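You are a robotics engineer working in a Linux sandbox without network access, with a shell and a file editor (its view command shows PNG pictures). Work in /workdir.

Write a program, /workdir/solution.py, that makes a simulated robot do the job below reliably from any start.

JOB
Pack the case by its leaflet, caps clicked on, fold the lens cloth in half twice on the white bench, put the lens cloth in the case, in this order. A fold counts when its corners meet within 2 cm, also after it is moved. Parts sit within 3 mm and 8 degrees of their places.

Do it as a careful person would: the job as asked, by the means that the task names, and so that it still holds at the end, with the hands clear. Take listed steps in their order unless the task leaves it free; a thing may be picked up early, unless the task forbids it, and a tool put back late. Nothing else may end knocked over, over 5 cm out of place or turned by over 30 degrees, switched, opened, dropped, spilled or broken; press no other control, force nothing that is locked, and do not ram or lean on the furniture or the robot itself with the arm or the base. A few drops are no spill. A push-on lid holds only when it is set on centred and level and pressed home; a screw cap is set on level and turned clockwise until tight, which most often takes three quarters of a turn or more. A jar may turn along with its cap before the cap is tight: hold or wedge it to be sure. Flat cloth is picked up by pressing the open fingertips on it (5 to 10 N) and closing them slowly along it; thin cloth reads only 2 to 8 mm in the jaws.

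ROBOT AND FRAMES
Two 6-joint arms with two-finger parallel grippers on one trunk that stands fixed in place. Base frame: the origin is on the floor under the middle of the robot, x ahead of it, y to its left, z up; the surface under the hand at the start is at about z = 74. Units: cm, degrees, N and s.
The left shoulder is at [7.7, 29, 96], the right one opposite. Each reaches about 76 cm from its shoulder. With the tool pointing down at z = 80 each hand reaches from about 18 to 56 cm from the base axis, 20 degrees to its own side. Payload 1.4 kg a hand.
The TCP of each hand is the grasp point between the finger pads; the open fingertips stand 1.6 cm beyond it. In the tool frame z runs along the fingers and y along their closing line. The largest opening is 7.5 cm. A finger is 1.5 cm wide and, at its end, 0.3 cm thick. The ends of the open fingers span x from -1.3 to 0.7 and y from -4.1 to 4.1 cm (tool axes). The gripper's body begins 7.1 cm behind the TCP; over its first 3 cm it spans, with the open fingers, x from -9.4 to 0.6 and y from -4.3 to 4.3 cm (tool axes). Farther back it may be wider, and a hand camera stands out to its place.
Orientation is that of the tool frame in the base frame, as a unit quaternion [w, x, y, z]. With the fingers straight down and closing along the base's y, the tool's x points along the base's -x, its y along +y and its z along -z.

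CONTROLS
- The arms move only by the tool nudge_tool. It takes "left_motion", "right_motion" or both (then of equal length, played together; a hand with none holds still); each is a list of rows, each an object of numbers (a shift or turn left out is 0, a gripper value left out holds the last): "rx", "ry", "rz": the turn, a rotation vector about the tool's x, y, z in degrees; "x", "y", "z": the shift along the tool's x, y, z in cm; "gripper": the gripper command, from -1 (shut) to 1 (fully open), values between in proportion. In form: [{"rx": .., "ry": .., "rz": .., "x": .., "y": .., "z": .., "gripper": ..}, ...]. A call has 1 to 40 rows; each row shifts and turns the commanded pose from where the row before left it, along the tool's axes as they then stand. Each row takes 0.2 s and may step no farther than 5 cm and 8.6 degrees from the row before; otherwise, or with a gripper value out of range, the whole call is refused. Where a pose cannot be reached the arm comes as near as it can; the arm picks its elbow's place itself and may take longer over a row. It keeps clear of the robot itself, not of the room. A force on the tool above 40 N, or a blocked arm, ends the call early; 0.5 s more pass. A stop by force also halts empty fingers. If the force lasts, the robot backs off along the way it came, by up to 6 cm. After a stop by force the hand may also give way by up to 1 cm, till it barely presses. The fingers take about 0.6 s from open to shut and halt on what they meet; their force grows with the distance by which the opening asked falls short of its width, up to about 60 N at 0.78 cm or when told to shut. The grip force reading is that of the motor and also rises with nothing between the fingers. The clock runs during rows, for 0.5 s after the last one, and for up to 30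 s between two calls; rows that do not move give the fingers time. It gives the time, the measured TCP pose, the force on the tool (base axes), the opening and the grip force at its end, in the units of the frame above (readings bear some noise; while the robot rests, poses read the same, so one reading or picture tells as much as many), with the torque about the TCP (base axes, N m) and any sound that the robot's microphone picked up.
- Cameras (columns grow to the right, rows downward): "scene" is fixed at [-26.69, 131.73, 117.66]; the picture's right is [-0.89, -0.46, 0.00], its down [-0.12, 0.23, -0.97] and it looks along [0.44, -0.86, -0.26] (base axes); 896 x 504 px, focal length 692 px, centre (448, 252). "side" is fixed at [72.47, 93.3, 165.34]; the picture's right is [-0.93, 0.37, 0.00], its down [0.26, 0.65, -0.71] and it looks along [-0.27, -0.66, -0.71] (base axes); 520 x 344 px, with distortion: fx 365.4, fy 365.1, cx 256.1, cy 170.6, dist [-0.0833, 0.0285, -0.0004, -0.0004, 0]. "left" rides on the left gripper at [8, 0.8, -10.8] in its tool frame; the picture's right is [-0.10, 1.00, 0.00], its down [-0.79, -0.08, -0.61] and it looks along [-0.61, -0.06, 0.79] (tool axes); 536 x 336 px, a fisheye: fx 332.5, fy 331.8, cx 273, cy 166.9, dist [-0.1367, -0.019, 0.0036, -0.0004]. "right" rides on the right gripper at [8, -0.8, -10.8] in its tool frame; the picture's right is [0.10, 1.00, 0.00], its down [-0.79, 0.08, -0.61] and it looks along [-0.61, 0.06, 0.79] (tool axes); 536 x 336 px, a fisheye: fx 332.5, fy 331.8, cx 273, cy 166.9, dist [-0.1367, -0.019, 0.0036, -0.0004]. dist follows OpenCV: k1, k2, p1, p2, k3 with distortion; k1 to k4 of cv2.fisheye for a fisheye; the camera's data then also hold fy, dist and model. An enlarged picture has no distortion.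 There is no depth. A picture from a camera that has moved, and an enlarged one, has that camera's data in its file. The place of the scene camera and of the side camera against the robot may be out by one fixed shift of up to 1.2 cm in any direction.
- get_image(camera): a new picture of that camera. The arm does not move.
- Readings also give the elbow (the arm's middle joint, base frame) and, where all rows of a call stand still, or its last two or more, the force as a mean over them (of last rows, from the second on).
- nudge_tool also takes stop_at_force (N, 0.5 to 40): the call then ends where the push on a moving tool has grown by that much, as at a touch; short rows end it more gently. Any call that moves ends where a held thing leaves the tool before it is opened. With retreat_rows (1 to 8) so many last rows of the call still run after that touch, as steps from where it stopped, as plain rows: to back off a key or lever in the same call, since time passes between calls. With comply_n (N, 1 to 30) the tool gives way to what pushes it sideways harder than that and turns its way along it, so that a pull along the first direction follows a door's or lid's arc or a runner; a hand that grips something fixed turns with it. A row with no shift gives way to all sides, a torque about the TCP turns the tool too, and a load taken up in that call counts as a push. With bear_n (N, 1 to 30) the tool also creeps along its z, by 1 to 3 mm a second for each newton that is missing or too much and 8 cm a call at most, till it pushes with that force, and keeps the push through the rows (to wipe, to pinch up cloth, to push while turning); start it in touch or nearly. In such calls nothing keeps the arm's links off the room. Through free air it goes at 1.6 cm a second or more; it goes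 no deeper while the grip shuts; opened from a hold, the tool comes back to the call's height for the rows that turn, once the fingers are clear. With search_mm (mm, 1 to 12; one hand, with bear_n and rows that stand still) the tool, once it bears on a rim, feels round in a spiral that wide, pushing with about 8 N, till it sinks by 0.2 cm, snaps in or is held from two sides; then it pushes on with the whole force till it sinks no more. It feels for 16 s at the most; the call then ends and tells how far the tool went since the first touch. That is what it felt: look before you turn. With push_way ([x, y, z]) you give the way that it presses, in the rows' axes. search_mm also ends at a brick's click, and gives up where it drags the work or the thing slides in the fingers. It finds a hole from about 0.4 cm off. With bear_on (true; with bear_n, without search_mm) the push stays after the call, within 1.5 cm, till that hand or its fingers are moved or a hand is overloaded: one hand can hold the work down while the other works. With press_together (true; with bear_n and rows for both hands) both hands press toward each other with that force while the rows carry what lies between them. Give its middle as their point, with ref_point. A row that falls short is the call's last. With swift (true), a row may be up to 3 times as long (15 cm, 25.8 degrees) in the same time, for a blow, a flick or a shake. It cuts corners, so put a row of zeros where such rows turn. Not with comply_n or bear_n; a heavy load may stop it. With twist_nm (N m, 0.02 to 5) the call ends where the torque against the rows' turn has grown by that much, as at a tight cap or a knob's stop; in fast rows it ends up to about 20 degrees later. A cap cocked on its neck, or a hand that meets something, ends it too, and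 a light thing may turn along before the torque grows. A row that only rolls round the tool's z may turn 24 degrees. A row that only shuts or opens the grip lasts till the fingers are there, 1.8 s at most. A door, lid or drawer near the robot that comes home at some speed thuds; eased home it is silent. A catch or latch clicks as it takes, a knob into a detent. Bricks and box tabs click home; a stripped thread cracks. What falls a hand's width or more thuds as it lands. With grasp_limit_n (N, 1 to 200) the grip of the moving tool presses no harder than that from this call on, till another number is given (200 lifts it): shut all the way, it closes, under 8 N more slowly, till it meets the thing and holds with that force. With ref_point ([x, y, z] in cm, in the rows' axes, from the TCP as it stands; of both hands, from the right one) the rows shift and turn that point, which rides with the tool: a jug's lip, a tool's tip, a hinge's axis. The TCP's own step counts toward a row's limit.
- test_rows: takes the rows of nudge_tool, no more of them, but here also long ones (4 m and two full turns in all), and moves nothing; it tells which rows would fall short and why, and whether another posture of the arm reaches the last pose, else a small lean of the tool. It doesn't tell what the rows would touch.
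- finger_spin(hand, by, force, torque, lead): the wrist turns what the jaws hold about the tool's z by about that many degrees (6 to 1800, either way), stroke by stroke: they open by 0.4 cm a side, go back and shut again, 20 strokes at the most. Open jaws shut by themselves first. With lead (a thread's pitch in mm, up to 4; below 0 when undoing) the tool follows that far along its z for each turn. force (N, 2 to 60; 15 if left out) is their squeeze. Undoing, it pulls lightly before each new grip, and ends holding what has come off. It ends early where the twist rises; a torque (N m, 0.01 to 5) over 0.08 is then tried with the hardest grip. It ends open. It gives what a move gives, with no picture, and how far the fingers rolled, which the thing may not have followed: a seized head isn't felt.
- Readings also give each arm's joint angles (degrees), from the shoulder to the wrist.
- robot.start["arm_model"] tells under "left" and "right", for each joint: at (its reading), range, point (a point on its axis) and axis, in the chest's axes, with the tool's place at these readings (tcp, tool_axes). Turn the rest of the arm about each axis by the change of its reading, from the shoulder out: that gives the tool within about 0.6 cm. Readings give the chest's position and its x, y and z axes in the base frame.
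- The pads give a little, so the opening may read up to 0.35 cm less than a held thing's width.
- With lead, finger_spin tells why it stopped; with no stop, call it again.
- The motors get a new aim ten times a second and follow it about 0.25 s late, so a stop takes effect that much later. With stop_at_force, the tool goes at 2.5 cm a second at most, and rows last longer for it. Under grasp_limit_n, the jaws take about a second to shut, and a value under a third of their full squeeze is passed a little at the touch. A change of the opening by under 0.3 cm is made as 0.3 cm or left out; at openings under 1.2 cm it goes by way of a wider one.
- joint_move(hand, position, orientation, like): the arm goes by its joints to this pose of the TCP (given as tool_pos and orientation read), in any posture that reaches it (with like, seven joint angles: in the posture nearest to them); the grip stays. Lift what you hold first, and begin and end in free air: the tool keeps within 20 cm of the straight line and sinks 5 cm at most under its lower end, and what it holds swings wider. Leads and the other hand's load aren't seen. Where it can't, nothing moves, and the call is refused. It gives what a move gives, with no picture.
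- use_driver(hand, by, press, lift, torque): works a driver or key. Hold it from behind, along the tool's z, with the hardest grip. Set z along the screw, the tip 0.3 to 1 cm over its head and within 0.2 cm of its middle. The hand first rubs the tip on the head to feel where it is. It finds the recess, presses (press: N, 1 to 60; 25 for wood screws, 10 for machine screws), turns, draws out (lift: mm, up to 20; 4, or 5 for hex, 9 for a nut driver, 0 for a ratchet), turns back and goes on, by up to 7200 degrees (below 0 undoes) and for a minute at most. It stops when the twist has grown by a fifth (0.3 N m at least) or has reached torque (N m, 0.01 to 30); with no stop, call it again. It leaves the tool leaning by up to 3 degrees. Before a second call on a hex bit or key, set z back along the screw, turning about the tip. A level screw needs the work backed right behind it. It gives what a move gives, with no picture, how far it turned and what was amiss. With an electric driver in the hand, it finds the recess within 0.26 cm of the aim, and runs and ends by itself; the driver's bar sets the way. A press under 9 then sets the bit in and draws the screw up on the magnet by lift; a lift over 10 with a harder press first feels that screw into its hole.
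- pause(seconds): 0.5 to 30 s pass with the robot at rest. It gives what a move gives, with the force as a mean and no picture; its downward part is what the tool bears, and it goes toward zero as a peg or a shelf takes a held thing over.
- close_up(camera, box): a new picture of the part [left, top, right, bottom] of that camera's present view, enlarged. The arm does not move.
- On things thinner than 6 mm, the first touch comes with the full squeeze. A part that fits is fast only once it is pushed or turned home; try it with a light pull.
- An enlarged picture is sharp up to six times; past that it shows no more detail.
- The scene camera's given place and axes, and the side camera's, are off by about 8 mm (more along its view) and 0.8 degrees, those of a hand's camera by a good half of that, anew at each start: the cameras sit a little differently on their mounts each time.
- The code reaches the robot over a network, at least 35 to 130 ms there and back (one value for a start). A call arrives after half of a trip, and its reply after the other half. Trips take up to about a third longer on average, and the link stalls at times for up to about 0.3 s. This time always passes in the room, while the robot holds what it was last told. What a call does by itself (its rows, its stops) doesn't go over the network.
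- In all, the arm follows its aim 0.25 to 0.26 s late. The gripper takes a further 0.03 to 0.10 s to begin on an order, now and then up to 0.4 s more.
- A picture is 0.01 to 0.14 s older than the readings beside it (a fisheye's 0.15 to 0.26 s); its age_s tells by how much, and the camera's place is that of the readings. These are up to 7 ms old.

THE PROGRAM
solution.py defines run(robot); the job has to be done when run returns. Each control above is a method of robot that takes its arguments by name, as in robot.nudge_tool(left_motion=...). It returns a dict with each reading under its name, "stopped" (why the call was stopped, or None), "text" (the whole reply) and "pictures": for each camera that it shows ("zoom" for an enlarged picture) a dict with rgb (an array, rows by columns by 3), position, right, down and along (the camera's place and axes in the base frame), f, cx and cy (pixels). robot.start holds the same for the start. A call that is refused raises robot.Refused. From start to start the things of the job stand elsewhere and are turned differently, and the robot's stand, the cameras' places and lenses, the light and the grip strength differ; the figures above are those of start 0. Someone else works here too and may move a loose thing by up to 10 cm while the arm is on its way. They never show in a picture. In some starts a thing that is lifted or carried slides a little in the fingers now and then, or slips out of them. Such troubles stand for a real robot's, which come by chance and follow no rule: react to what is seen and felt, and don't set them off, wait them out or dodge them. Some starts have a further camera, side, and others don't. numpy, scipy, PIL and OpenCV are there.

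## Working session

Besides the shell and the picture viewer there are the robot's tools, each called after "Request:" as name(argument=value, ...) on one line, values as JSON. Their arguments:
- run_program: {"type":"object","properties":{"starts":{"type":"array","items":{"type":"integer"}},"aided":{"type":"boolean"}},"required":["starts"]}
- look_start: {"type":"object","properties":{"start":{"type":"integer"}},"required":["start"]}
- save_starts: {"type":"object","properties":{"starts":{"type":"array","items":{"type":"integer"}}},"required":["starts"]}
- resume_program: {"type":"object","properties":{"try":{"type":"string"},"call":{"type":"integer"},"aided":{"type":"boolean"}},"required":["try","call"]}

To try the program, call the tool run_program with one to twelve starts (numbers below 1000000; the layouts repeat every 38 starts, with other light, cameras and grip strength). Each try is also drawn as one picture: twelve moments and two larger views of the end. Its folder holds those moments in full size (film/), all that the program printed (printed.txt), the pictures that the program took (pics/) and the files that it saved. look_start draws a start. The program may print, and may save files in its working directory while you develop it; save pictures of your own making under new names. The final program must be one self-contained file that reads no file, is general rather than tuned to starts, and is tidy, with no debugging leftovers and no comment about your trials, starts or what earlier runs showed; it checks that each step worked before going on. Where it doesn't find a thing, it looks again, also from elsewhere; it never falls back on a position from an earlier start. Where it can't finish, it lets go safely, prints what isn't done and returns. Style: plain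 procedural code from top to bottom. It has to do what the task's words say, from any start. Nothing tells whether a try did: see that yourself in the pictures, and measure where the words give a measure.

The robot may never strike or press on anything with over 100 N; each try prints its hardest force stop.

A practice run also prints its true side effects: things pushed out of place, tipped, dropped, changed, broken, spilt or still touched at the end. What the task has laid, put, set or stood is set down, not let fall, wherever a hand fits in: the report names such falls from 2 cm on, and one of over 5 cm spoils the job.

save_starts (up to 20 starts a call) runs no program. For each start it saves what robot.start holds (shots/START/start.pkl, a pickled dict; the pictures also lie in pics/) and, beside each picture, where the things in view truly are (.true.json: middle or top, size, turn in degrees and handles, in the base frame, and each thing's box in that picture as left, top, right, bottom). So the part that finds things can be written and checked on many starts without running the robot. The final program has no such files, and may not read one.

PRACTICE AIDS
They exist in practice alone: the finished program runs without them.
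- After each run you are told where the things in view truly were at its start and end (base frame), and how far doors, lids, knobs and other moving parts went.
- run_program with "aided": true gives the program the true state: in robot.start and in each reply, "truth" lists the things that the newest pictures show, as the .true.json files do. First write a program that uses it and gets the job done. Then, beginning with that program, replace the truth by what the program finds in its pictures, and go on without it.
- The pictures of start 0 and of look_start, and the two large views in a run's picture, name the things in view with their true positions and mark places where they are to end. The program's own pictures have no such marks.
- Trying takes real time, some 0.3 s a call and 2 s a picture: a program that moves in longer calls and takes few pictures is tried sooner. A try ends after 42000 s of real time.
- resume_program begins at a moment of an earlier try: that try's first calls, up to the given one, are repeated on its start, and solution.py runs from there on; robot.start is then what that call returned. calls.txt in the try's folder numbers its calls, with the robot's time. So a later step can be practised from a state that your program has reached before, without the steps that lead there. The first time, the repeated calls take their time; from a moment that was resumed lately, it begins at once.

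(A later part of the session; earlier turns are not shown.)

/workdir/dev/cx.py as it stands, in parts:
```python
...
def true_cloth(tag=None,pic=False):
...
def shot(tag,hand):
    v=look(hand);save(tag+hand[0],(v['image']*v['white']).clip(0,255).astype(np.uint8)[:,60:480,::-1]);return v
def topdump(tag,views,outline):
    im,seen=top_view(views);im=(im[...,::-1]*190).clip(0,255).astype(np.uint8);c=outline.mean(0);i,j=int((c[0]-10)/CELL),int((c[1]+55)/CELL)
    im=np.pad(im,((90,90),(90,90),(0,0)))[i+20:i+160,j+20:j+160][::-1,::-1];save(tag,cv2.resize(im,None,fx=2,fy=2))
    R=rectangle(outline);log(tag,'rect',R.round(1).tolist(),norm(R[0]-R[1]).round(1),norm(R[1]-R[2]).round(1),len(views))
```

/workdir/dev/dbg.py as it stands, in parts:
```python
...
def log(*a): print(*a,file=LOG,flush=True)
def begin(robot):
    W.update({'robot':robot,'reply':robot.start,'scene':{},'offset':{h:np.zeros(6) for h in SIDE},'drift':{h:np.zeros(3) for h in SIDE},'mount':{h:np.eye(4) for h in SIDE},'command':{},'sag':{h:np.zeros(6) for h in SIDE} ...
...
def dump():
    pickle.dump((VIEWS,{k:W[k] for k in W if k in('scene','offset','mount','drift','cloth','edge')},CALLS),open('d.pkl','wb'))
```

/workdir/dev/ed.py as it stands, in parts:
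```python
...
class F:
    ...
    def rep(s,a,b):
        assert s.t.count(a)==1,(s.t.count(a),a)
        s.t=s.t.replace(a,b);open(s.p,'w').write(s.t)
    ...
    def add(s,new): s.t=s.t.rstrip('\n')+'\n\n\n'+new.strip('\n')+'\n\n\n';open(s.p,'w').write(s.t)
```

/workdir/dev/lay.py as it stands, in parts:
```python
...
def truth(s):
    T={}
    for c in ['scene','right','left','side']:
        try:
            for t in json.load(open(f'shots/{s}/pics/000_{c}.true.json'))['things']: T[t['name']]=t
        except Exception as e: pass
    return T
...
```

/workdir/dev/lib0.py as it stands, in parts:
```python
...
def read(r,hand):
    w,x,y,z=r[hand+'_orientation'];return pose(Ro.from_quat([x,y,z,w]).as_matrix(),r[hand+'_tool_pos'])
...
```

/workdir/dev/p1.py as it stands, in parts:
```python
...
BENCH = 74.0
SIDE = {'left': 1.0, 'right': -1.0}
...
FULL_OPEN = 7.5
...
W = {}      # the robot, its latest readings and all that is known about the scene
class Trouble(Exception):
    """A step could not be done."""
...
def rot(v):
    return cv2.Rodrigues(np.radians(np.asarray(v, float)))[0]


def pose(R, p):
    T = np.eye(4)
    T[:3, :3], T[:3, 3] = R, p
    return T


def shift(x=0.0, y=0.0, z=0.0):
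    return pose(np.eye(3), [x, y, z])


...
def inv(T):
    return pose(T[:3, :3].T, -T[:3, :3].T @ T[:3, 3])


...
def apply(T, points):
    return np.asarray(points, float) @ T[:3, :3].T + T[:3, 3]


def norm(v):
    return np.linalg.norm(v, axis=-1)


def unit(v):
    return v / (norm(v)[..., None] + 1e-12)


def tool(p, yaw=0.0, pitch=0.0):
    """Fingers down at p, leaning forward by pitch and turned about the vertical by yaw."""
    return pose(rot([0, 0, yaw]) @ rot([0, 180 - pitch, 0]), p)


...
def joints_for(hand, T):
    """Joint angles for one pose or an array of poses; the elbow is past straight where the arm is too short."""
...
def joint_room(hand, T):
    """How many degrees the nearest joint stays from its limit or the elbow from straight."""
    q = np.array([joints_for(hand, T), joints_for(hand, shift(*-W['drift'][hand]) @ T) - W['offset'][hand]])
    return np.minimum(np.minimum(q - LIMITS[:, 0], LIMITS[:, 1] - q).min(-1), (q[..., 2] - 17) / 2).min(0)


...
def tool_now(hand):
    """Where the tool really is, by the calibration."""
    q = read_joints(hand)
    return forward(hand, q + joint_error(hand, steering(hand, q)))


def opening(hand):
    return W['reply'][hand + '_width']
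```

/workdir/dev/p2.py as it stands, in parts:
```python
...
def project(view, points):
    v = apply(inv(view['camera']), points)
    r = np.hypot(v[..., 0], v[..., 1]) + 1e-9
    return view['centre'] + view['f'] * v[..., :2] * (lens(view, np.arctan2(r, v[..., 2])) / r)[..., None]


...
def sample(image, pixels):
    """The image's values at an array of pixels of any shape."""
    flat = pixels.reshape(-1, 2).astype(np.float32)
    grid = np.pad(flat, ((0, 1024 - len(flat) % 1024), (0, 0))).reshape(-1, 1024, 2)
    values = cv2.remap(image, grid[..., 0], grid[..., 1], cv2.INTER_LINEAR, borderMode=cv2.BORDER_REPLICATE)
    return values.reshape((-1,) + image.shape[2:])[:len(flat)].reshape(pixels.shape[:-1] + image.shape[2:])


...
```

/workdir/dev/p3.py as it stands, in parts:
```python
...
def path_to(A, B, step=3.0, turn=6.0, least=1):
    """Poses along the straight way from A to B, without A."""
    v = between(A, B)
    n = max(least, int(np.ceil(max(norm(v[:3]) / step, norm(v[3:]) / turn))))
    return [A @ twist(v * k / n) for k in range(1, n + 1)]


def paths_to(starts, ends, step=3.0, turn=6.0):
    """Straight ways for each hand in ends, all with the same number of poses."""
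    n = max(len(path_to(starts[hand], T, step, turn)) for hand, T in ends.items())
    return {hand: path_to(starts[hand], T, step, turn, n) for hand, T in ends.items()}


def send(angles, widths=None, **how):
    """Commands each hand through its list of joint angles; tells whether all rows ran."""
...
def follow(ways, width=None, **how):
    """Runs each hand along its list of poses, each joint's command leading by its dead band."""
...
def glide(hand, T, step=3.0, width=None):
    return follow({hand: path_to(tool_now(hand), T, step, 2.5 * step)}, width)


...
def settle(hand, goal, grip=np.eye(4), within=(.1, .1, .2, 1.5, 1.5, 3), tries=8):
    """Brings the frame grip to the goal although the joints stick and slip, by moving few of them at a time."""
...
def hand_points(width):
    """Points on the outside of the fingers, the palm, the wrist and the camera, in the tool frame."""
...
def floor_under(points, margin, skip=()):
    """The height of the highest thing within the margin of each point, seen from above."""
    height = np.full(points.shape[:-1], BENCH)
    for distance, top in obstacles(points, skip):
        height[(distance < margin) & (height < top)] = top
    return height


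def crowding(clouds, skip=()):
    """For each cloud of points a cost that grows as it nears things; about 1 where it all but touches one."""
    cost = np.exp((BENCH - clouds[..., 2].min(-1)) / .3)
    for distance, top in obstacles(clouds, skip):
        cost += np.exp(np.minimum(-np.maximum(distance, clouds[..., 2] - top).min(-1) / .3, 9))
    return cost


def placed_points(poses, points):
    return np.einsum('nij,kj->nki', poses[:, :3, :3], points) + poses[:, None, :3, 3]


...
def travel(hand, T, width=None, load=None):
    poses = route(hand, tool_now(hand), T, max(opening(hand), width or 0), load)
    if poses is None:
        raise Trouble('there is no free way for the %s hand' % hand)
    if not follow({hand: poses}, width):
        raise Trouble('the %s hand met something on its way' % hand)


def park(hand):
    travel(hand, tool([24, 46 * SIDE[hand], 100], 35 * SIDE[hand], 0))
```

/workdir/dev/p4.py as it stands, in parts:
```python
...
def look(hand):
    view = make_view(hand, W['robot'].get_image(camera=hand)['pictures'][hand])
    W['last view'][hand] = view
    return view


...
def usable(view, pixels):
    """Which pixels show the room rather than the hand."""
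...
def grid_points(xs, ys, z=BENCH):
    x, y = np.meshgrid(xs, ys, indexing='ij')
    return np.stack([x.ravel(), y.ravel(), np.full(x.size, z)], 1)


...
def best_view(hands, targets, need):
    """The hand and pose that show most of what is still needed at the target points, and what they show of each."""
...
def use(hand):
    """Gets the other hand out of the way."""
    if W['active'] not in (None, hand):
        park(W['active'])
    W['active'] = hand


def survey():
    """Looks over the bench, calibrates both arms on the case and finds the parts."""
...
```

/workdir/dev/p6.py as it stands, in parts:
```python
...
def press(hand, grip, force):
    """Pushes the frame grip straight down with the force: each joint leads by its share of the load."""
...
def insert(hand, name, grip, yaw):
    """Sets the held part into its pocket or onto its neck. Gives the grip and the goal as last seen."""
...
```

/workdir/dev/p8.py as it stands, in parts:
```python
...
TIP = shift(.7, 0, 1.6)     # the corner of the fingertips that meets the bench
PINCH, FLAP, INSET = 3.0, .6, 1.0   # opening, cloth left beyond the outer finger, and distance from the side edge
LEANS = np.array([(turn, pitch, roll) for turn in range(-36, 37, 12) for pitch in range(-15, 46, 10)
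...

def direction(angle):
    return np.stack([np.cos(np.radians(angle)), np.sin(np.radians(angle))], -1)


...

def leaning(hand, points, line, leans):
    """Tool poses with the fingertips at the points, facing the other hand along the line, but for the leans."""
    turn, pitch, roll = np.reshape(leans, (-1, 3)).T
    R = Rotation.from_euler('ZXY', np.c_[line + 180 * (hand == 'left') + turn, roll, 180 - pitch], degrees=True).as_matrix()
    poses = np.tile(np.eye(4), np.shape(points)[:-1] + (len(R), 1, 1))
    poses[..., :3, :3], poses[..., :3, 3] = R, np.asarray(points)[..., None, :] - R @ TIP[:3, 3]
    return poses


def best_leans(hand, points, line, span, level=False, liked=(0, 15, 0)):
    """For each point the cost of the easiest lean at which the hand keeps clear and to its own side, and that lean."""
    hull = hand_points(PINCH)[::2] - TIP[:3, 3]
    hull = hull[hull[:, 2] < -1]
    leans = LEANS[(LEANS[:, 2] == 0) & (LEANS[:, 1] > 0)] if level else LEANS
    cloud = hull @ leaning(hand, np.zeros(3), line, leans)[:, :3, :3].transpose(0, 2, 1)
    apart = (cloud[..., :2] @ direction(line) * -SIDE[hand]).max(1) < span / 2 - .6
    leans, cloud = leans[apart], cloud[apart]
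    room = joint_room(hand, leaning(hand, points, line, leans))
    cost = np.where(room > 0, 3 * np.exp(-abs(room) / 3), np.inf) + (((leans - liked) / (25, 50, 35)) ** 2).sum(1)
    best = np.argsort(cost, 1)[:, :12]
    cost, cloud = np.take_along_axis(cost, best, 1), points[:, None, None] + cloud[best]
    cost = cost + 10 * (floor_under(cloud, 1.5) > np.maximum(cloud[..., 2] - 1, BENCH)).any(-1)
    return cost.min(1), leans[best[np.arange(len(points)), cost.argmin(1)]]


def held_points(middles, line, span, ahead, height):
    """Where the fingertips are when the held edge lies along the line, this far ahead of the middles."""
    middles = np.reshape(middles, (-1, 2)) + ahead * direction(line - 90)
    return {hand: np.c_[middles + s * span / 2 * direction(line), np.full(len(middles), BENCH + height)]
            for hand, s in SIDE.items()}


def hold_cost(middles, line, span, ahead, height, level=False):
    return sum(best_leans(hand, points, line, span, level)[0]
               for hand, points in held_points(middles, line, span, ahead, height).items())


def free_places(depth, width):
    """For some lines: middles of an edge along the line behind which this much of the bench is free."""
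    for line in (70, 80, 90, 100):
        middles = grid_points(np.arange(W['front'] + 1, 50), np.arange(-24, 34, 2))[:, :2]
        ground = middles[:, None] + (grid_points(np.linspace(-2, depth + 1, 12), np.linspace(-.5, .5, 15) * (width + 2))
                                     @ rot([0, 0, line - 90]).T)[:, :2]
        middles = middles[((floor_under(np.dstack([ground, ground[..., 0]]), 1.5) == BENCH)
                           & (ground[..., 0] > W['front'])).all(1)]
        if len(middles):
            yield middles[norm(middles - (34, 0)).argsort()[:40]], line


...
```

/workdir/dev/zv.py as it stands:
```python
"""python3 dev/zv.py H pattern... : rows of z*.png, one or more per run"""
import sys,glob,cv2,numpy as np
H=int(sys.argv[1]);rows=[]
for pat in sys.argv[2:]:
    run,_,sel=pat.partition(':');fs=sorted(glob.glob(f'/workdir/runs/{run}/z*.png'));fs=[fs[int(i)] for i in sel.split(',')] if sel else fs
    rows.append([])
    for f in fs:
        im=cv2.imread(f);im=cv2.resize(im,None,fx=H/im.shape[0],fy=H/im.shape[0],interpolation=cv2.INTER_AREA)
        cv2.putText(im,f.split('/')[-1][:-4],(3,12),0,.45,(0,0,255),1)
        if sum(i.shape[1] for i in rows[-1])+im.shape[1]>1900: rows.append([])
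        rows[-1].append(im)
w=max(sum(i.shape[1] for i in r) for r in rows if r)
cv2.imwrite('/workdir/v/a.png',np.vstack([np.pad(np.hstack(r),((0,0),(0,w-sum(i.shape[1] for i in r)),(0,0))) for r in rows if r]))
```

Request:
run_program(starts=[26,64,7,45], aided=true)

```text
start 26: the program ran to its end; ended at 190 s after 112 calls; force stops 0; side effects: ck cloth is still touched; picture: runs/025_start26/film.png
truly, at the start (base frame, cm): polish tin middle [24.5, -43.8, 75.6], turned -166.0 degrees; eye loupe middle [31.7, -46.7, 75.8], turned -68.0 degrees; lens brush middle [36.9, -8.7, 77.8], turned 71.0 degrees; dust blower middle [27.4, -25.4, 78.6], turned -96.0 degrees; swab tube middle [21.1, -27.7, 77.5], turned 174.0 degrees; lens cleaner middle [30.7, -11.7, 78.1], turned -71.0 degrees; cleaner cap middle [26.6, -4.8, 75.3], turned -125.0 degrees; swab cap middle [34.0, -21.5, 74.7], turned 68.0 degrees; polish cap middle [30.3, -33.4, 74.6], turned 87.0 degrees; lens cloth middle [45.2, 15.0, 74.0], its own corners [[28.1, 26.5, 74.1], [33.5, -1.1, 74.1], [61.4, 3.9, 74.1], [56.0, 31.5, 74.1]], 100% lying open; white bench top [54.0, -11.5, 74.0], turned -90.0 degrees; case top [48.0, -35.9, 74.5], turned -90.0 degrees; blue case middle [48.0, -29.5, 75.2], turned -90.0 degrees
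truly, at the end (base frame, cm): polish tin middle [24.5, -43.8, 75.6], turned -166.0 degrees; eye loupe middle [31.7, -46.7, 75.8], turned -68.0 degrees; lens brush middle [36.9, -8.7, 77.8], turned 71.0 degrees; dust blower middle [27.4, -25.4, 78.6], turned -96.0 degrees; swab tube middle [21.1, -27.7, 77.5], turned 174.0 degrees; lens cleaner middle [30.7, -11.7, 78.1], turned -71.0 degrees; cleaner cap middle [26.6, -4.8, 75.3], turned -125.0 degrees; swab cap middle [34.0, -21.5, 74.7], turned 68.0 degrees; polish cap middle [30.3, -33.4, 74.6], turned 87.0 degrees; lens cloth middle [55.9, 11.6, 74.3], its own corners [[69.9, 15.8, 74.2], [43.4, 17.1, 74.1], [42.5, 18.0, 74.0], [68.3, 17.4, 74.1]], 52% lying open; white bench top [54.0, -11.5, 74.0], turned -90.0 degrees; case top [48.0, -35.9, 74.5], turned -90.0 degrees; blue case middle [48.0, -29.5, 75.2], turned -90.0 degrees
FAILED dge
    raise Trouble('the %s hand did not get its corner of the cloth' % hand)
<run_path>.Trouble: the left hand did not get its corner of the cloth

start 64: the program ran to its end; ended at 113 s after 62 calls; force stops 0; side effects: ck cloth is still touched; picture: runs/025_start64/film.png
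truly, at the start (base frame, cm): polish tin middle [24.5, -43.8, 75.6], turned -166.0 degrees; eye loupe middle [31.7, -46.7, 75.8], turned -68.0 degrees; lens brush middle [36.9, -8.7, 77.8], turned 71.0 degrees; dust blower middle [27.4, -25.4, 78.6], turned -96.0 degrees; swab tube middle [21.1, -27.7, 77.5], turned 174.0 degrees; lens cleaner middle [30.7, -11.7, 78.1], turned -71.0 degrees; cleaner cap middle [26.6, -4.8, 75.3], turned -125.0 degrees; swab cap middle [34.0, -21.5, 74.7], turned 68.0 degrees; polish cap middle [30.3, -33.4, 74.6], turned 87.0 degrees; lens cloth middle [45.2, 15.0, 74.0], its own corners [[28.1, 26.5, 74.1], [33.5, -1.1, 74.1], [61.4, 3.9, 74.1], [56.0, 31.5, 74.1]], 100% lying open; white bench top [54.0, -11.5, 74.0], turned -90.0 degrees; case top [48.0, -35.9, 74.5], turned -90.0 degrees; blue case middle [48.0, -29.5, 75.2], turned -90.0 degrees; leaflet middle [72.5, -25.2, 87.3], turned -81.0 degrees
truly, at the end (base frame, cm): polish tin middle [24.5, -43.8, 75.6], turned -166.0 degrees; eye loupe middle [31.7, -46.7, 75.8], turned -68.0 degrees; lens brush middle [35.9, -4.9, 75.1], turned 16.0 degrees; dust blower middle [27.4, -25.4, 78.6], turned -96.0 degrees; swab tube middle [21.1, -27.7, 77.5], turned 174.0 degrees; lens cleaner middle [30.7, -11.7, 78.1], turned -71.0 degrees; cleaner cap middle [26.6, -4.8, 75.3], turned -125.0 degrees; swab cap middle [34.0, -21.5, 74.7], turned 68.0 degrees; polish cap middle [30.3, -33.4, 74.6], turned 87.0 degrees; lens cloth middle [43.2, 15.6, 74.1], its own corners [[30.5, 27.1, 74.1], [31.8, 0.3, 74.1], [59.1, 4.4, 74.1], [53.4, 32.0, 74.1]], 98% lying open; white bench top [54.0, -11.5, 74.0], turned -90.0 degrees; case top [48.0, -35.9, 74.5], turned -90.0 degrees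; blue case middle [48.0, -29.5, 75.2], turned -90.0 degrees; lamp hood middle [42.5, 68.0, 76.8], turned -90.0 degrees
FAILED ge
    raise Trouble('the %s hand did not get its corner of the cloth' % hand)
<run_path>.Trouble: the right hand did not get its corner of the cloth

start 7: the program ran to its end; ended at 121 s after 63 calls; force stops 0; side effects: ck cloth is still touched; picture: runs/025_start7/film.png
truly, at the start (base frame, cm): polish tin middle [43.4, -37.6, 75.6], turned 42.0 degrees; eye loupe middle [34.4, -46.5, 75.8], turned 152.0 degrees; lens brush middle [44.0, -51.9, 77.8], turned -9.0 degrees; dust blower middle [35.2, -36.9, 78.6], turned -162.0 degrees; swab tube middle [35.6, -5.1, 77.5], turned -11.0 degrees; lens cleaner middle [41.9, -13.5, 78.1], turned -81.0 degrees; cleaner cap middle [32.6, -11.4, 75.3], turned 15.0 degrees; swab cap middle [36.3, -22.3, 74.7], turned -86.0 degrees; polish cap middle [42.9, -28.5, 74.6], turned -90.0 degrees; lens cloth middle [51.3, 12.5, 74.0], its own corners [[39.1, 29.1, 74.1], [34.8, 1.3, 74.1], [62.7, -3.5, 74.1], [67.0, 24.3, 74.1]], 100% lying open; white bench top [64.0, -11.5, 74.0], turned -90.0 degrees; case top [58.0, -35.9, 74.5], turned -90.0 degrees; blue case middle [58.0, -29.5, 75.2], turned -90.0 degrees
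truly, at the end (base frame, cm): polish tin middle [43.4, -37.6, 75.6], turned 42.0 degrees; eye loupe middle [34.4, -46.5, 75.8], turned 152.0 degrees; lens brush middle [44.0, -51.9, 77.8], turned -9.0 degrees; dust blower middle [35.2, -36.9, 78.6], turned -162.0 degrees; swab tube middle [35.6, -5.1, 77.5], turned -8.0 degrees; lens cleaner middle [41.9, -13.5, 78.1], turned -81.0 degrees; cleaner cap middle [32.6, -11.4, 75.3], turned 15.0 degrees; swab cap middle [36.3, -22.3, 74.7], turned -86.0 degrees; polish cap middle [42.9, -28.5, 74.6], turned -90.0 degrees; lens cloth middle [48.9, 13.1, 74.2], its own corners [[41.6, 28.8, 74.0], [36.0, 2.5, 74.0], [59.2, -3.2, 74.1], [64.4, 24.5, 74.1]], 93% lying open; white bench top [64.0, -11.5, 74.0], turned -90.0 degrees; case top [58.0, -35.9, 74.5], turned -90.0 degrees; blue case middle [58.0, -29.5, 75.2], turned -90.0 degrees; spot lens middle [42.5, 71.5, 74.5], turned -90.0 degrees
FAILED ge
    raise Trouble('the %s hand did not get its corner of the cloth' % hand)
<run_path>.Trouble: the right hand did not get its corner of the cloth

start 45: the program ran to its end; ended at 104 s after 58 calls; force stops 0; side effects: ck cloth is still touched; picture: runs/025_start45/film.png
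truly, at the start (base frame, cm): polish tin middle [43.4, -37.6, 75.6], turned 42.0 degrees; eye loupe middle [34.4, -46.5, 75.8], turned 152.0 degrees; lens brush middle [44.0, -51.9, 77.8], turned -9.0 degrees; dust blower middle [35.2, -36.9, 78.6], turned -162.0 degrees; swab tube middle [35.6, -5.1, 77.5], turned -11.0 degrees; lens cleaner middle [41.9, -13.5, 78.1], turned -81.0 degrees; cleaner cap middle [32.6, -11.4, 75.3], turned 15.0 degrees; swab cap middle [36.3, -22.3, 74.7], turned -86.0 degrees; polish cap middle [42.9, -28.5, 74.6], turned -90.0 degrees; lens cloth middle [51.3, 12.5, 74.0], its own corners [[39.1, 29.1, 74.1], [34.8, 1.3, 74.1], [62.7, -3.5, 74.1], [67.0, 24.3, 74.1]], 100% lying open; white bench top [64.0, -11.5, 74.0], turned -90.0 degrees; case top [58.0, -35.9, 74.5], turned -90.0 degrees; blue case middle [58.0, -29.5, 75.2], turned -90.0 degrees
truly, at the end (base frame, cm): polish tin middle [43.4, -37.6, 75.6], turned 42.0 degrees; eye loupe middle [34.4, -46.5, 75.8], turned 152.0 degrees; lens brush middle [44.0, -51.9, 77.8], turned -9.0 degrees; dust blower middle [35.2, -36.9, 78.6], turned -162.0 degrees; swab tube middle [35.9, -1.9, 75.3], turned -2.0 degrees; lens cleaner middle [41.9, -13.5, 78.1], turned -81.0 degrees; cleaner cap middle [32.6, -11.4, 75.3], turned 15.0 degrees; swab cap middle [36.3, -22.3, 74.7], turned -86.0 degrees; polish cap middle [42.9, -28.5, 74.6], turned -90.0 degrees; lens cloth middle [49.3, 14.1, 74.1], its own corners [[41.2, 29.0, 74.0], [33.3, 3.5, 74.1], [60.9, -1.5, 74.1], [64.1, 26.4, 74.1]], 98% lying open; white bench top [64.0, -11.5, 74.0], turned -90.0 degrees; case top [58.0, -35.9, 74.5], turned -90.0 degrees; blue case middle [58.0, -29.5, 75.2], turned -90.0 degrees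; lamp hood middle [52.5, 68.0, 76.8], turned -90.0 degrees; spot lens middle [42.5, 71.5, 74.5], turned -90.0 degrees
FAILED ge
    raise Trouble('the %s hand did not get its corner of the cloth' % hand)
<run_path>.Trouble: the right hand did not get its corner of the cloth
```

```bash
cd /workdir; for s in 26 64 7 45; do echo == $s; grep -v '^   fit\|settle\|^look \[\|tips' runs/025_start$s/log.txt | cut -c1-170 | sed -e 's/rect \[\[.*\]\]/rect/' | tail -32; done
```

```text
== 26
front -28.663681262004225
look rect 28.8 29.0 3
edge [30.18 12.5 ] 99.19665699295123 28.22229920189649 28.43618393707821 0.00017259609241333644
   corner left [27.93 26.43] [28.55 26.4 ] [-0.45  0.1 ]
   pinch left 0.16 [30.79 25.69 74.1 ]
   corner right [32.44 -1.42] [32.86 -0.81] [0.04 0.01]
   pinch right 0.14 [35.04  0.65 74.3 ]
   corner left [31.75 24.11] [31.32 23.37] [ 2.98 -0.87]
   corner right [31.75 -4.11] [31.8  -3.99] [0.5  0.09]
down [[36.1, 23.5, 74.1], [34.3, -3.9, 74.2], [31.9, -3.9, 74.1], [34.3, 22.5, 74.1]] open 0.5 top 76.3 gaps [ 2.1 27.5  2.4 26.5]
open [[35.9, 23.8, 74.5], [33.1, -3.9, 74.2], [31.9, -3.9, 74.1], [34.3, 22.5, 74.1]] open 0.51 top 76.7 gaps [ 2.1 27.8  1.2 26.5]
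look rect 14.5 28.8 3
edge [37.75 -4.5 ] 180.0 13.9 28.15 inf
slide to [39.75 12.  ] 90
look rect 14.4 28.9 3
edge [41.31 10.75] 93.61388155036178 13.80288080907608 28.25040684301004 0.32007682162253465
   corner left [40.87 17.64] [41.68 17.98] [0.52 0.02]
   pinch left 0.0 [43.15 17.   73.95]
Traceback (most recent call last):
  File "solution.py", line 1561, in run
    R=fold(middle,line,width,length)
  File "solution.py", line 1457, in fold
    leans = take_edge(middle, line, span)
  File "solution.py", line 1428, in take_edge
    raise Trouble('the %s hand did not get its corner of the cloth' % hand)
<run_path>.Trouble: the left hand did not get its corner of the cloth

== 64
front -28.77029981045473
look rect 28.8 28.8 3
edge [30.43 12.3 ] 100.06906605204 28.222487434759937 28.19028363482386 0.0001480639543452993
   corner left [27.97 26.19] [28.32 26.46] [-0.22  0.04]
   pinch left 0.7 [30.23 25.65 74.19]
   corner right [32.9 -1.6] [31.09  0.1 ] [0.41 0.1 ]
   pinch right 0.0 [32.61  1.31 74.29]
Traceback (most recent call last):
  File "solution.py", line 1561, in run
    R=fold(middle,line,width,length)
  File "solution.py", line 1457, in fold
    leans = take_edge(middle, line, span)
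  File "solution.py", line 1428, in take_edge
    raise Trouble('the %s hand did not get its corner of the cloth' % hand)
<run_path>.Trouble: the right hand did not get its corner of the cloth

== 7
front -28.791874748633965
look rect 28.6 29.2 4
edge [36.83 15.28] 81.33586276591915 28.615144661970472 27.96549605957819 0.0016499738690430128
   corner left [38.99 29.43] [39.51 29.34] [-0.41 -0.24]
   ! 47 stopped in row 5 (left hand): the held thing left the tool; the commanded pose is now the measured one stopped in row 5 (left hand): the held thing left the tool;
   pinch left 0.19 [41.08 28.16 73.75]
   corner right [34.68  1.14] [33.6   2.84] [ 0.4  -0.24]
   pinch right 0.0 [35.86  3.58 74.32]
Traceback (most recent call last):
  File "solution.py", line 1561, in run
    R=fold(middle,line,width,length)
  File "solution.py", line 1457, in fold
    leans = take_edge(middle, line, span)
  File "solution.py", line 1428, in take_edge
    raise Trouble('the %s hand did not get its corner of the cloth' % hand)
<run_path>.Trouble: the right hand did not get its corner of the cloth

== 45
front -28.858871414542897
look rect 29.6 28.7 3
edge [36.35 15.47] 79.31508718877241 28.147487012618384 28.963287322014782 0.0029400207800406634
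   corner left [38.96 29.3 ] [39.68 29.36] [-0.58 -0.26]
   pinch left 0.14 [40.86 27.91 73.69]
   corner right [33.74  1.64] [32.89  4.  ] [ 0.21 -0.6 ]
   pinch right 0.0 [34.8   4.62 74.31]
Traceback (most recent call last):
  File "solution.py", line 1561, in run
    R=fold(middle,line,width,length)
  File "solution.py", line 1457, in fold
    leans = take_edge(middle, line, span)
  File "solution.py", line 1428, in take_edge
    raise Trouble('the %s hand did not get its corner of the cloth' % hand)
<run_path>.Trouble: the right hand did not get its corner of the cloth
```

```bash
cd /workdir; python3 dev/zv.py 230 025_start26; ls runs/025_start7/pics | tail -3;  grep -c . runs/025_start7/calls.txt; sed -n '44,63p' runs/025_start7/calls.txt | cut -c1-200
```

```text
068_right.png
069_scene.json
069_scene.png
63
44 90.5 s nudge_tool
45 91.2 s nudge_tool
46 92.0 s nudge_tool
47 93.2 s nudge_tool
48 94.6 s nudge_tool
49 96.8 s nudge_tool
50 97.6 s joint_move
51 99.0 s nudge_tool
52 100.3 s nudge_tool
53 101.7 s nudge_tool
54 107.6 s nudge_tool
55 108.6 s nudge_tool
56 108.7 s get_image
57 108.8 s get_image
58 109.5 s nudge_tool
59 110.3 s nudge_tool
60 111.5 s nudge_tool
61 112.9 s nudge_tool
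62 120.1 s nudge_tool
63 121.4 s nudge_tool
```

View /workdir/v/a.png

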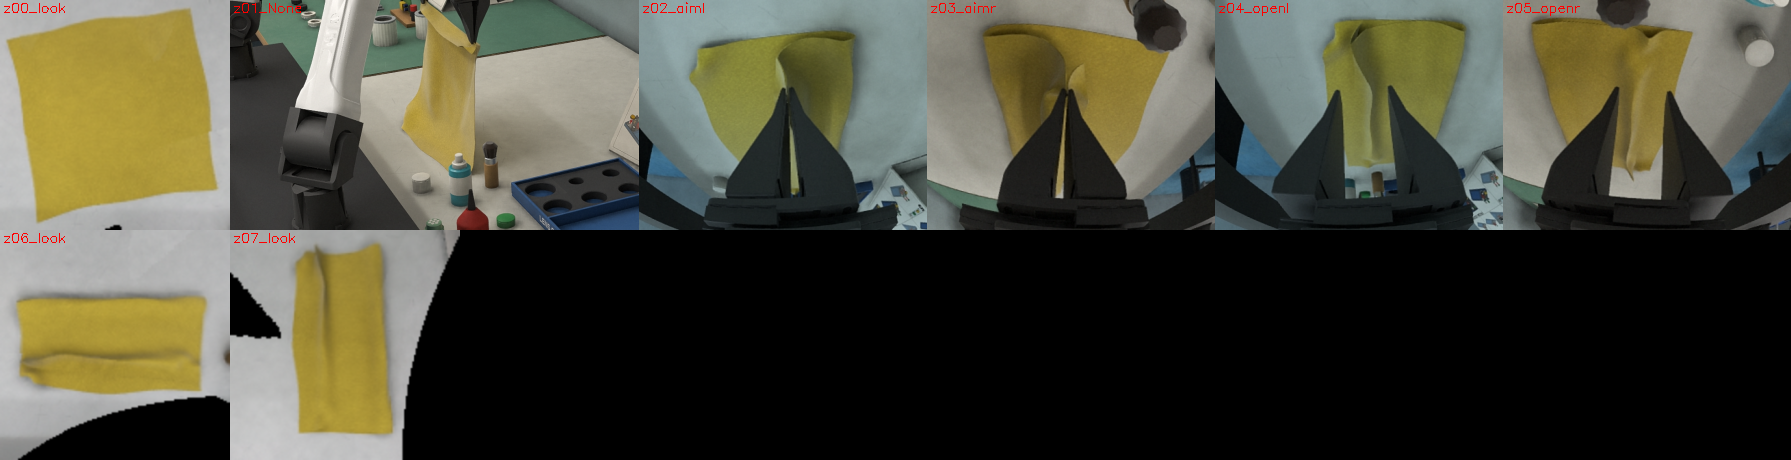

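```bash
cd /workdir/dev; cat > p7.py <<'E'
# ---------------------------------------------------------------- seeing the cloth

CELL = .25
MAP_X, MAP_Y = np.arange(10, 95, CELL), np.arange(-55, 75, CELL)


def direction(angle):
    return np.stack([np.cos(np.radians(angle)), np.sin(np.radians(angle))], -1)


def bearing(v):
    return np.degrees(np.arctan2(v[1], v[0]))


def top_view(views, z=BENCH + .15):
    """The bench seen from above, put together from the views, and where any of them shows it."""
    places = grid_points(MAP_X, MAP_Y, z)
    total, sight = np.zeros((len(places), 3)), np.zeros(len(places))
    for view in views:
        pixels, eye = project(view, places), view['camera'][:3, 3] - places
        weight = usable(view, pixels) * (30 * eye[:, 2] / norm(eye) ** 2) ** 6
        total += sample(view['image'], pixels) * weight[:, None]
        sight += weight
    return (total / (sight[:, None] + 1e-12)).reshape(len(MAP_X), len(MAP_Y), 3), sight.reshape(len(MAP_X), -1) > .003


def yellowness(colours):
    """1 for the cloth and 0 for the bench, in light and in shade."""
    red, green, blue = np.moveaxis(colours, -1, 0)
    return np.clip((1 - blue / (green + 1e-3)) / .55, 0, 1) * (green > .7 * red) * (red > .95 * green) * (red > .25)


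def find_front(views):
    """The x at which the bench begins."""
    image, seen = top_view(views, BENCH)
    pale = (image.min(2) > .55) & (image.min(2) > .8 * image.max(2)) | (yellowness(image) > .5)
    span = abs(MAP_Y - W['scene']['case'][1, 3] - 10) < 40
    off = ((seen & ~pale)[:, span].sum(1) >= .7 * seen[:, span].sum(1))
    nearest = min(T[0, 3] for T in W['scene'].values())
    return MAP_X[off & (MAP_X < nearest)].max(initial=17) + 1


def cloth_outline(views):
    """Points around the largest yellow patch, and the share of them that border on something seen."""
    image, seen = top_view(views)
    yellow = (seen & (yellowness(image) > .5)).astype(np.uint8)
    contours = cv2.findContours(cv2.morphologyEx(yellow, cv2.MORPH_OPEN, np.ones((3, 3))), cv2.RETR_EXTERNAL,
                                cv2.CHAIN_APPROX_NONE)[0]
    if not contours:
        return np.zeros((0, 2)), 0
    columns, rows = max(contours, key=cv2.contourArea)[:, 0].T
    return np.c_[MAP_X[rows], MAP_Y[columns]], cv2.erode(seen.astype(np.uint8), np.ones((5, 5)))[rows, columns].mean()


def rectangle(outline):
    """The smallest rectangle around the points: middle, line across it, width along that line, and length."""
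    (x, y), (a, b), angle = cv2.minAreaRect(outline.astype(np.float32))
    sides = [(np.array([x, y]), (angle + 90 * k - 10) % 180 + 10, w - .5, l - .5) for k, (w, l) in enumerate(((a, b), (b, a)))]
    return min((side for side in sides if side[2] < 1.3 * side[3]), key=lambda side: abs(side[1] - 90))


def spots(piece, ahead, across):
    """Points of a rectangle, by shares of its half length and half width."""
    middle, line, width, length = piece
    return (middle + np.multiply.outer(ahead, direction(line - 90)) * length / 2
            + np.multiply.outer(across, direction(line)) * width / 2)


def see_cloth(hand, piece):
    """Looks at the cloth, which is thought to be this rectangle, till all of its outline is seen."""
    views, need = [], np.ones(8)
    targets = np.c_[spots(piece, [-1, -1, -1, 0, 1, 1, 1, 0], [-1, 0, 1, 1, 1, 0, -1, -1]), np.full(8, BENCH)]
    for _ in range(4):
        _, T, worth = best_view([hand], targets, need)
        use(hand)
        travel(hand, T, FULL_OPEN)
        views.append(look(hand))
        need = need * (1 - .8 * worth)
        outline, whole = cloth_outline(views)
        if whole > .99:
            break
    return outline, views


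def see_edge(view, start, along, inward):
    """How far inward of the stretch from start to start + along the view shows an edge of the cloth, or None."""
    across = np.arange(-3, 3.01, .05)
    places = start + np.linspace(0, 1, 15)[:, None, None] * along + across[:, None] * inward
    pixels = project(view, np.dstack([places, np.full(places.shape[:2], BENCH + .15)]))
    yellow, seen = yellowness(sample(view['image'], pixels)), usable(view, pixels)
    steps = np.where(seen[:, 12:] & seen[:, :-12], yellow[:, 12:] - yellow[:, :-12], 0)
    found = [np.average(across[6:-6], weights=np.maximum(s - .7 * s.max(), 0)) for s in steps if s.max() > .5]
    return np.median(found) if len(found) > 3 else None


E
python3 - <<'E'
from ed import F
s=open('p8.py').read()
head=s[:s.index('def direction')].replace("PINCH, FLAP, INSET = 3.0, .6, 1.0   # opening, cloth left beyond the outer finger, and distance from the side edge","PINCH, INSET = 4.2, 1.2     # the opening at which a pinch begins, and its distance from the cloth's edge")
lean=s[s.index('def leaning'):s.index('def free_places')]
open('p8.py','w').write(head+lean)
f=F('p8.py')
f.rep("    cost = cost + 10 * (floor_under(cloud, 1.5) > np.maximum(cloud[..., 2] - 1, BENCH)).any(-1)\n","    cost = cost + 10 * (floor_under(cloud, 1.5) > cloud[..., 2] - 1).any(-1)\n")
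f.rep("hull = hull[hull[:, 2] < -1]","hull = hull[hull[:, 2] < -3]")
f.add('''
def best_place(near, far, width, cost_of):
    """The middle and line with the lowest cost around which the bench is free from near to far ahead."""
    options = []
    for line in (70, 80, 90, 100):
        middles = grid_points(np.arange(W['front'] - near, 60), np.arange(-24, 34, 2))[:, :2]
        ground = spots((middles[:, None], line, width + 2, 2), *grid_points(np.linspace(near, far, 12), np.linspace(-1, 1, 15)).T[:2])
        middles = middles[((floor_under(np.dstack([ground, ground[..., 0]]), 1.5) == BENCH)
                           & (ground[..., 0] > W['front'])).all(1)]
        if len(middles):
            middles = middles[norm(middles - (32 - near, 0)).argsort()[:40]]
            cost = cost_of(middles, line) + abs(line - 90) / 100
            options.append((cost.min(), middles[cost.argmin()], line))
    if not options or min(option[0] for option in options) > 12:
        raise Trouble('there is no room for the cloth within reach')
    return min(options, key=lambda option: option[0])[1:]


def slide(piece, goal, goal_line):
    """Pushes the cloth over the bench with both fingertips, till its middle lies at the goal."""
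    middle, line, width, length = piece
    steps = np.linspace(0, 1, 3 + int(max(norm(goal - middle), abs(goal_line - line) / 3) / 1.5))
    frames = np.array([pose(rot([0, 0, line - 90 + k * (goal_line - line)]), [*(middle + k * (goal - middle)), BENCH])
                       for k in steps])
    options = []
    for x, y, _ in grid_points(np.array([-1, 0, 1]) * (length / 2 - 5), np.array([-1, 0, 1]) * (width / 2 - 5.5)):
        way = apply(frames[-1], [x, y, 0]) - apply(frames[0], [x, y, 0])
        lead = unit(way) @ (apply(frames[0], [x, y, 0]) - frames[0][:3, 3])
        for hand in SIDE:
            for yaw in range(-180, 180, 30):
                for pitch in (5, 20, 35):
                    poses = frames @ tool([x, y, 0], yaw, pitch) @ inv(TIP)
                    room = joint_room(hand, poses).min()
                    if room > 2 and crowding(placed_points(shift(z=2) @ poses[::3], hand_points(6)[::2])).max() < .01:
                        options.append((-norm(way) - lead + pitch / 10 + 20 / room, hand, poses))
    if not options:
        raise Trouble('no hand can slide the cloth into reach')
    _, hand, poses = min(options, key=lambda option: option[0])
    use(hand)
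    travel(hand, shift(z=2) @ poses[0], 6)
    settle(hand, shift(z=.6) @ poses[0], within=(.5, .5, .4, .6, .6, 5))
    follow({hand: [poses[0]] * 8 + list(poses)}, bear_n=3)
    glide(hand, shift(z=4) @ tool_now(hand), 1.5)


def fingertips(hand):
    return (tool_now(hand) @ TIP)[:3, 3]


def set_all_fingers(hands, widths):
    return send({hand: [joints_for(hand, W['command'][hand])] * len(widths) for hand in hands}, widths)


def pinch(downs, force=8):
    """Presses each hand's open fingertips on the cloth at its pose and closes them along it; tells whether all hold."""
    for hand, down in downs.items():
        glide(hand, shift(z=.8) @ down, 1.5)
        settle(hand, shift(z=.8) @ down, within=(.2, .2, .4, .7, .7, 3))
        glide(hand, shift(z=-.2) @ down, .4)
        for _ in range(3):
            height = fingertips(hand)[2]
            press(hand, TIP, force)
            if height - fingertips(hand)[2] < .6:
                break
        W['squeeze'][hand] = 200
    if not set_all_fingers(downs, np.r_[np.arange(PINCH, 1.2, -.35), 0, 0]):
        for hand in downs:
            press(hand, TIP, force)
        set_all_fingers(downs, [0, 0])
    for hand in downs:
        press(hand, TIP, 0)
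    return min(map(opening, downs)) > .08


def take_midline(piece):
    """Pinches the cloth at both ends of the line across its middle. Gives each hand's lean."""
    middle, line, width, length = piece
    leans, downs, ahead = {}, {}, direction(line - 90)
    for hand, point in held_points(middle, line, width - 2 * INSET, 0, 0).items():
        inward = -SIDE[hand] * direction(line)
        leans[hand] = best_leans(hand, point, line, width - 2 * INSET, True)[1][0]
        down = leaning(hand, point[0], line, leans[hand])[0]
        travel(hand, shift(*-3 * inward, 9) @ down, PINCH)
        glide(hand, shift(z=7) @ down)
        view, edge = look(hand), spots(piece, 0, SIDE[hand])
        offsets = [see_edge(view, edge - 3 * ahead, 6 * ahead, inward)] + [
            see_edge(view, edge - s * length / 2 * ahead + 1.5 * inward, 4 * inward, s * ahead) for s in (1, -1)]
        note((hand, offsets))
        side, near, far = [offset or 0 for offset in offsets]
        downs[hand] = shift(*(side * inward + (near - far) / 2 * ahead)) @ down
    if not pinch(downs):
        raise Trouble('the hands did not get the cloth')
    return leans


def move_line(points, leans, step=2.0):
    """Brings the fingertips of both hands to the points together."""
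    starts, ways = {hand: fingertips(hand) for hand in SIDE}, {hand: [tool_now(hand)] for hand in SIDE}
    for k in np.linspace(0, 1, 2 + int(max(norm(points[hand][0] - starts[hand]) for hand in SIDE) / 9))[1:]:
        now = {hand: starts[hand] + k * (points[hand] - starts[hand]) for hand in SIDE}
        across = (now['left'] - now['right'])[0]
        ends = {hand: leaning(hand, point[0], bearing(across),
                              best_leans(hand, point, bearing(across), norm(across), liked=leans[hand])[1])[0]
                for hand, point in now.items()}
        for hand, way in paths_to({hand: way[-1] for hand, way in ways.items()}, ends, step, 2.5 * step).items():
            ways[hand] += way
    return follow({hand: way[1:] for hand, way in ways.items()}) and min(map(opening, SIDE)) > .06


def fold(piece):
    """Lifts the cloth by its midline, so that the halves hang together, and draws it down flat on the bench."""
    _, line, width, length = piece
    span, hang = width - 2 * INSET, length / 2 - 1.2
    states = ((length / 2 + 5, hang + 2.5), (length / 2 - 3, hang - 2.5), (5, 4.5), (1, 1.5))
    goal, goal_line = best_place(-.5, length / 2 + 3, width,
                                 lambda middles, line: sum(hold_cost(middles, line, span, *state) for state in states))
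    leans = take_midline(piece)
    note('pinched')
    across, middle = fingertips('left') - fingertips('right'), (fingertips('left') + fingertips('right'))[:2] / 2
    span = norm(across) - .3
    moves = [(middle, bearing(across), 0, 5), (middle, bearing(across), 0, hang + 2.5)]
    for i, (middle, line, ahead, height) in enumerate(moves + [(goal, goal_line, *state) for state in states]):
        if height < 5:
            leans = {hand: (lean[0], min(lean[1], 25), SIDE[hand] * 45) for hand, lean in leans.items()}
        if not move_line(held_points(middle, line, span, ahead, height), leans, 1.5):
            raise Trouble('the cloth slipped from the fingers')
        note(i)
    set_all_fingers(SIDE, [1.5, 2, 2])
    for step in (np.r_[-3 * direction(goal_line - 90), .8], (0, 0, 5)):
        follow({hand: path_to(tool_now(hand), shift(*step) @ tool_now(hand), least=4) for hand in SIDE})
    note('open')
    park('right')
    W['active'] = 'left'
    return (goal + length / 4 * direction(goal_line - 90), goal_line + 90, length / 2, width)
''')
F('cx.py').rep("R=rectangle(outline);log(tag,'rect',R.round(1).tolist(),norm(R[0]-R[1]).round(1),norm(R[1]-R[2]).round(1),len(views))","R=rectangle(outline);log(tag,'rect',R[0],np.array(R[1:]),len(views))")
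E
cat > x9.py <<'E'
def note(tag):
    if type(tag)==tuple: log('   offsets',tag[0],np.array(tag[1],float));return
    if tag in('pinched',2,5,'open'): true_cloth(str(tag),tag==2);log('   tips',*[fingertips(h) for h in SIDE],*[opening(h) for h in SIDE])
    if tag in('pinched',2,'open'): shot(str(tag),'right')
def run(robot):
    begin(robot)
    try:
        views=survey();o,whole=cloth_outline(views);W['front']=find_front(views);log('front',W['front']-W['scene']['case'][0,3])
        P=rectangle(o)
        for k in range(2):
            for attempt in range(3):
                o,views=see_cloth('left',P);P=rectangle(o);topdump('look',views,o)
                middle,line,width,length=P;cost=hold_cost(middle,line,width-2*INSET,0,0,True)[0];log('cost',cost)
                if cost<1.2: break
                goal,gl=best_place(-length/2-.5,length/2+.5,width,lambda m,l:hold_cost(m,l,width-2*INSET,0,0,True)+norm(m-middle)/60);log('slide to',goal,gl)
                slide(P,goal,gl);P=(goal,gl,width,length)
            P=fold(P)
        o,views=see_cloth('left',P);topdump('end',views,o);true_cloth('end')
    except Exception: log(traceback.format_exc());print('FAILED',traceback.format_exc()[-100:])
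    dump()
E
./mk.sh p1.py p2.py p3.py p4.py p5.py p6.py p7.py p8.py dbg.py cx.py x9.py; cd ..; python3 - <<'E'
import sys;sys.path.insert(0,'dev')
import lay
o=[]
for s in range(38):
    t=lay.truth(s);c=t['blue case']['centre']
    o.append((round(max(t[n]['centre'][1] for n in('lens brush','dust blower','swab tube','lens cleaner','eye loupe','polish tin') if n in t)-c[1]),round(max(t[n]['centre'][1] for n in lay.COL if n in t)-c[1]),s,round(c[0]),round(c[1],1)))
print(sorted(o)[:14])
E
```

```text
[(5, 22, 23, 58, -14.5), (7, 20, 14, 63, -14.5), (8, 19, 8, 58, -9.5), (10, 19, 11, 53, -24.5), (10, 22, 5, 53, -14.5), (11, 16, 4, 53, -19.5), (11, 21, 30, 53, -24.5), (13, 20, 10, 63, -9.5), (13, 21, 3, 53, -14.5), (14, 17, 16, 53, -24.5), (14, 26, 17, 48, -14.5), (15, 19, 2, 48, -14.5), (16, 24, 31, 63, -29.5), (17, 17, 29, 48, -9.5)]
```

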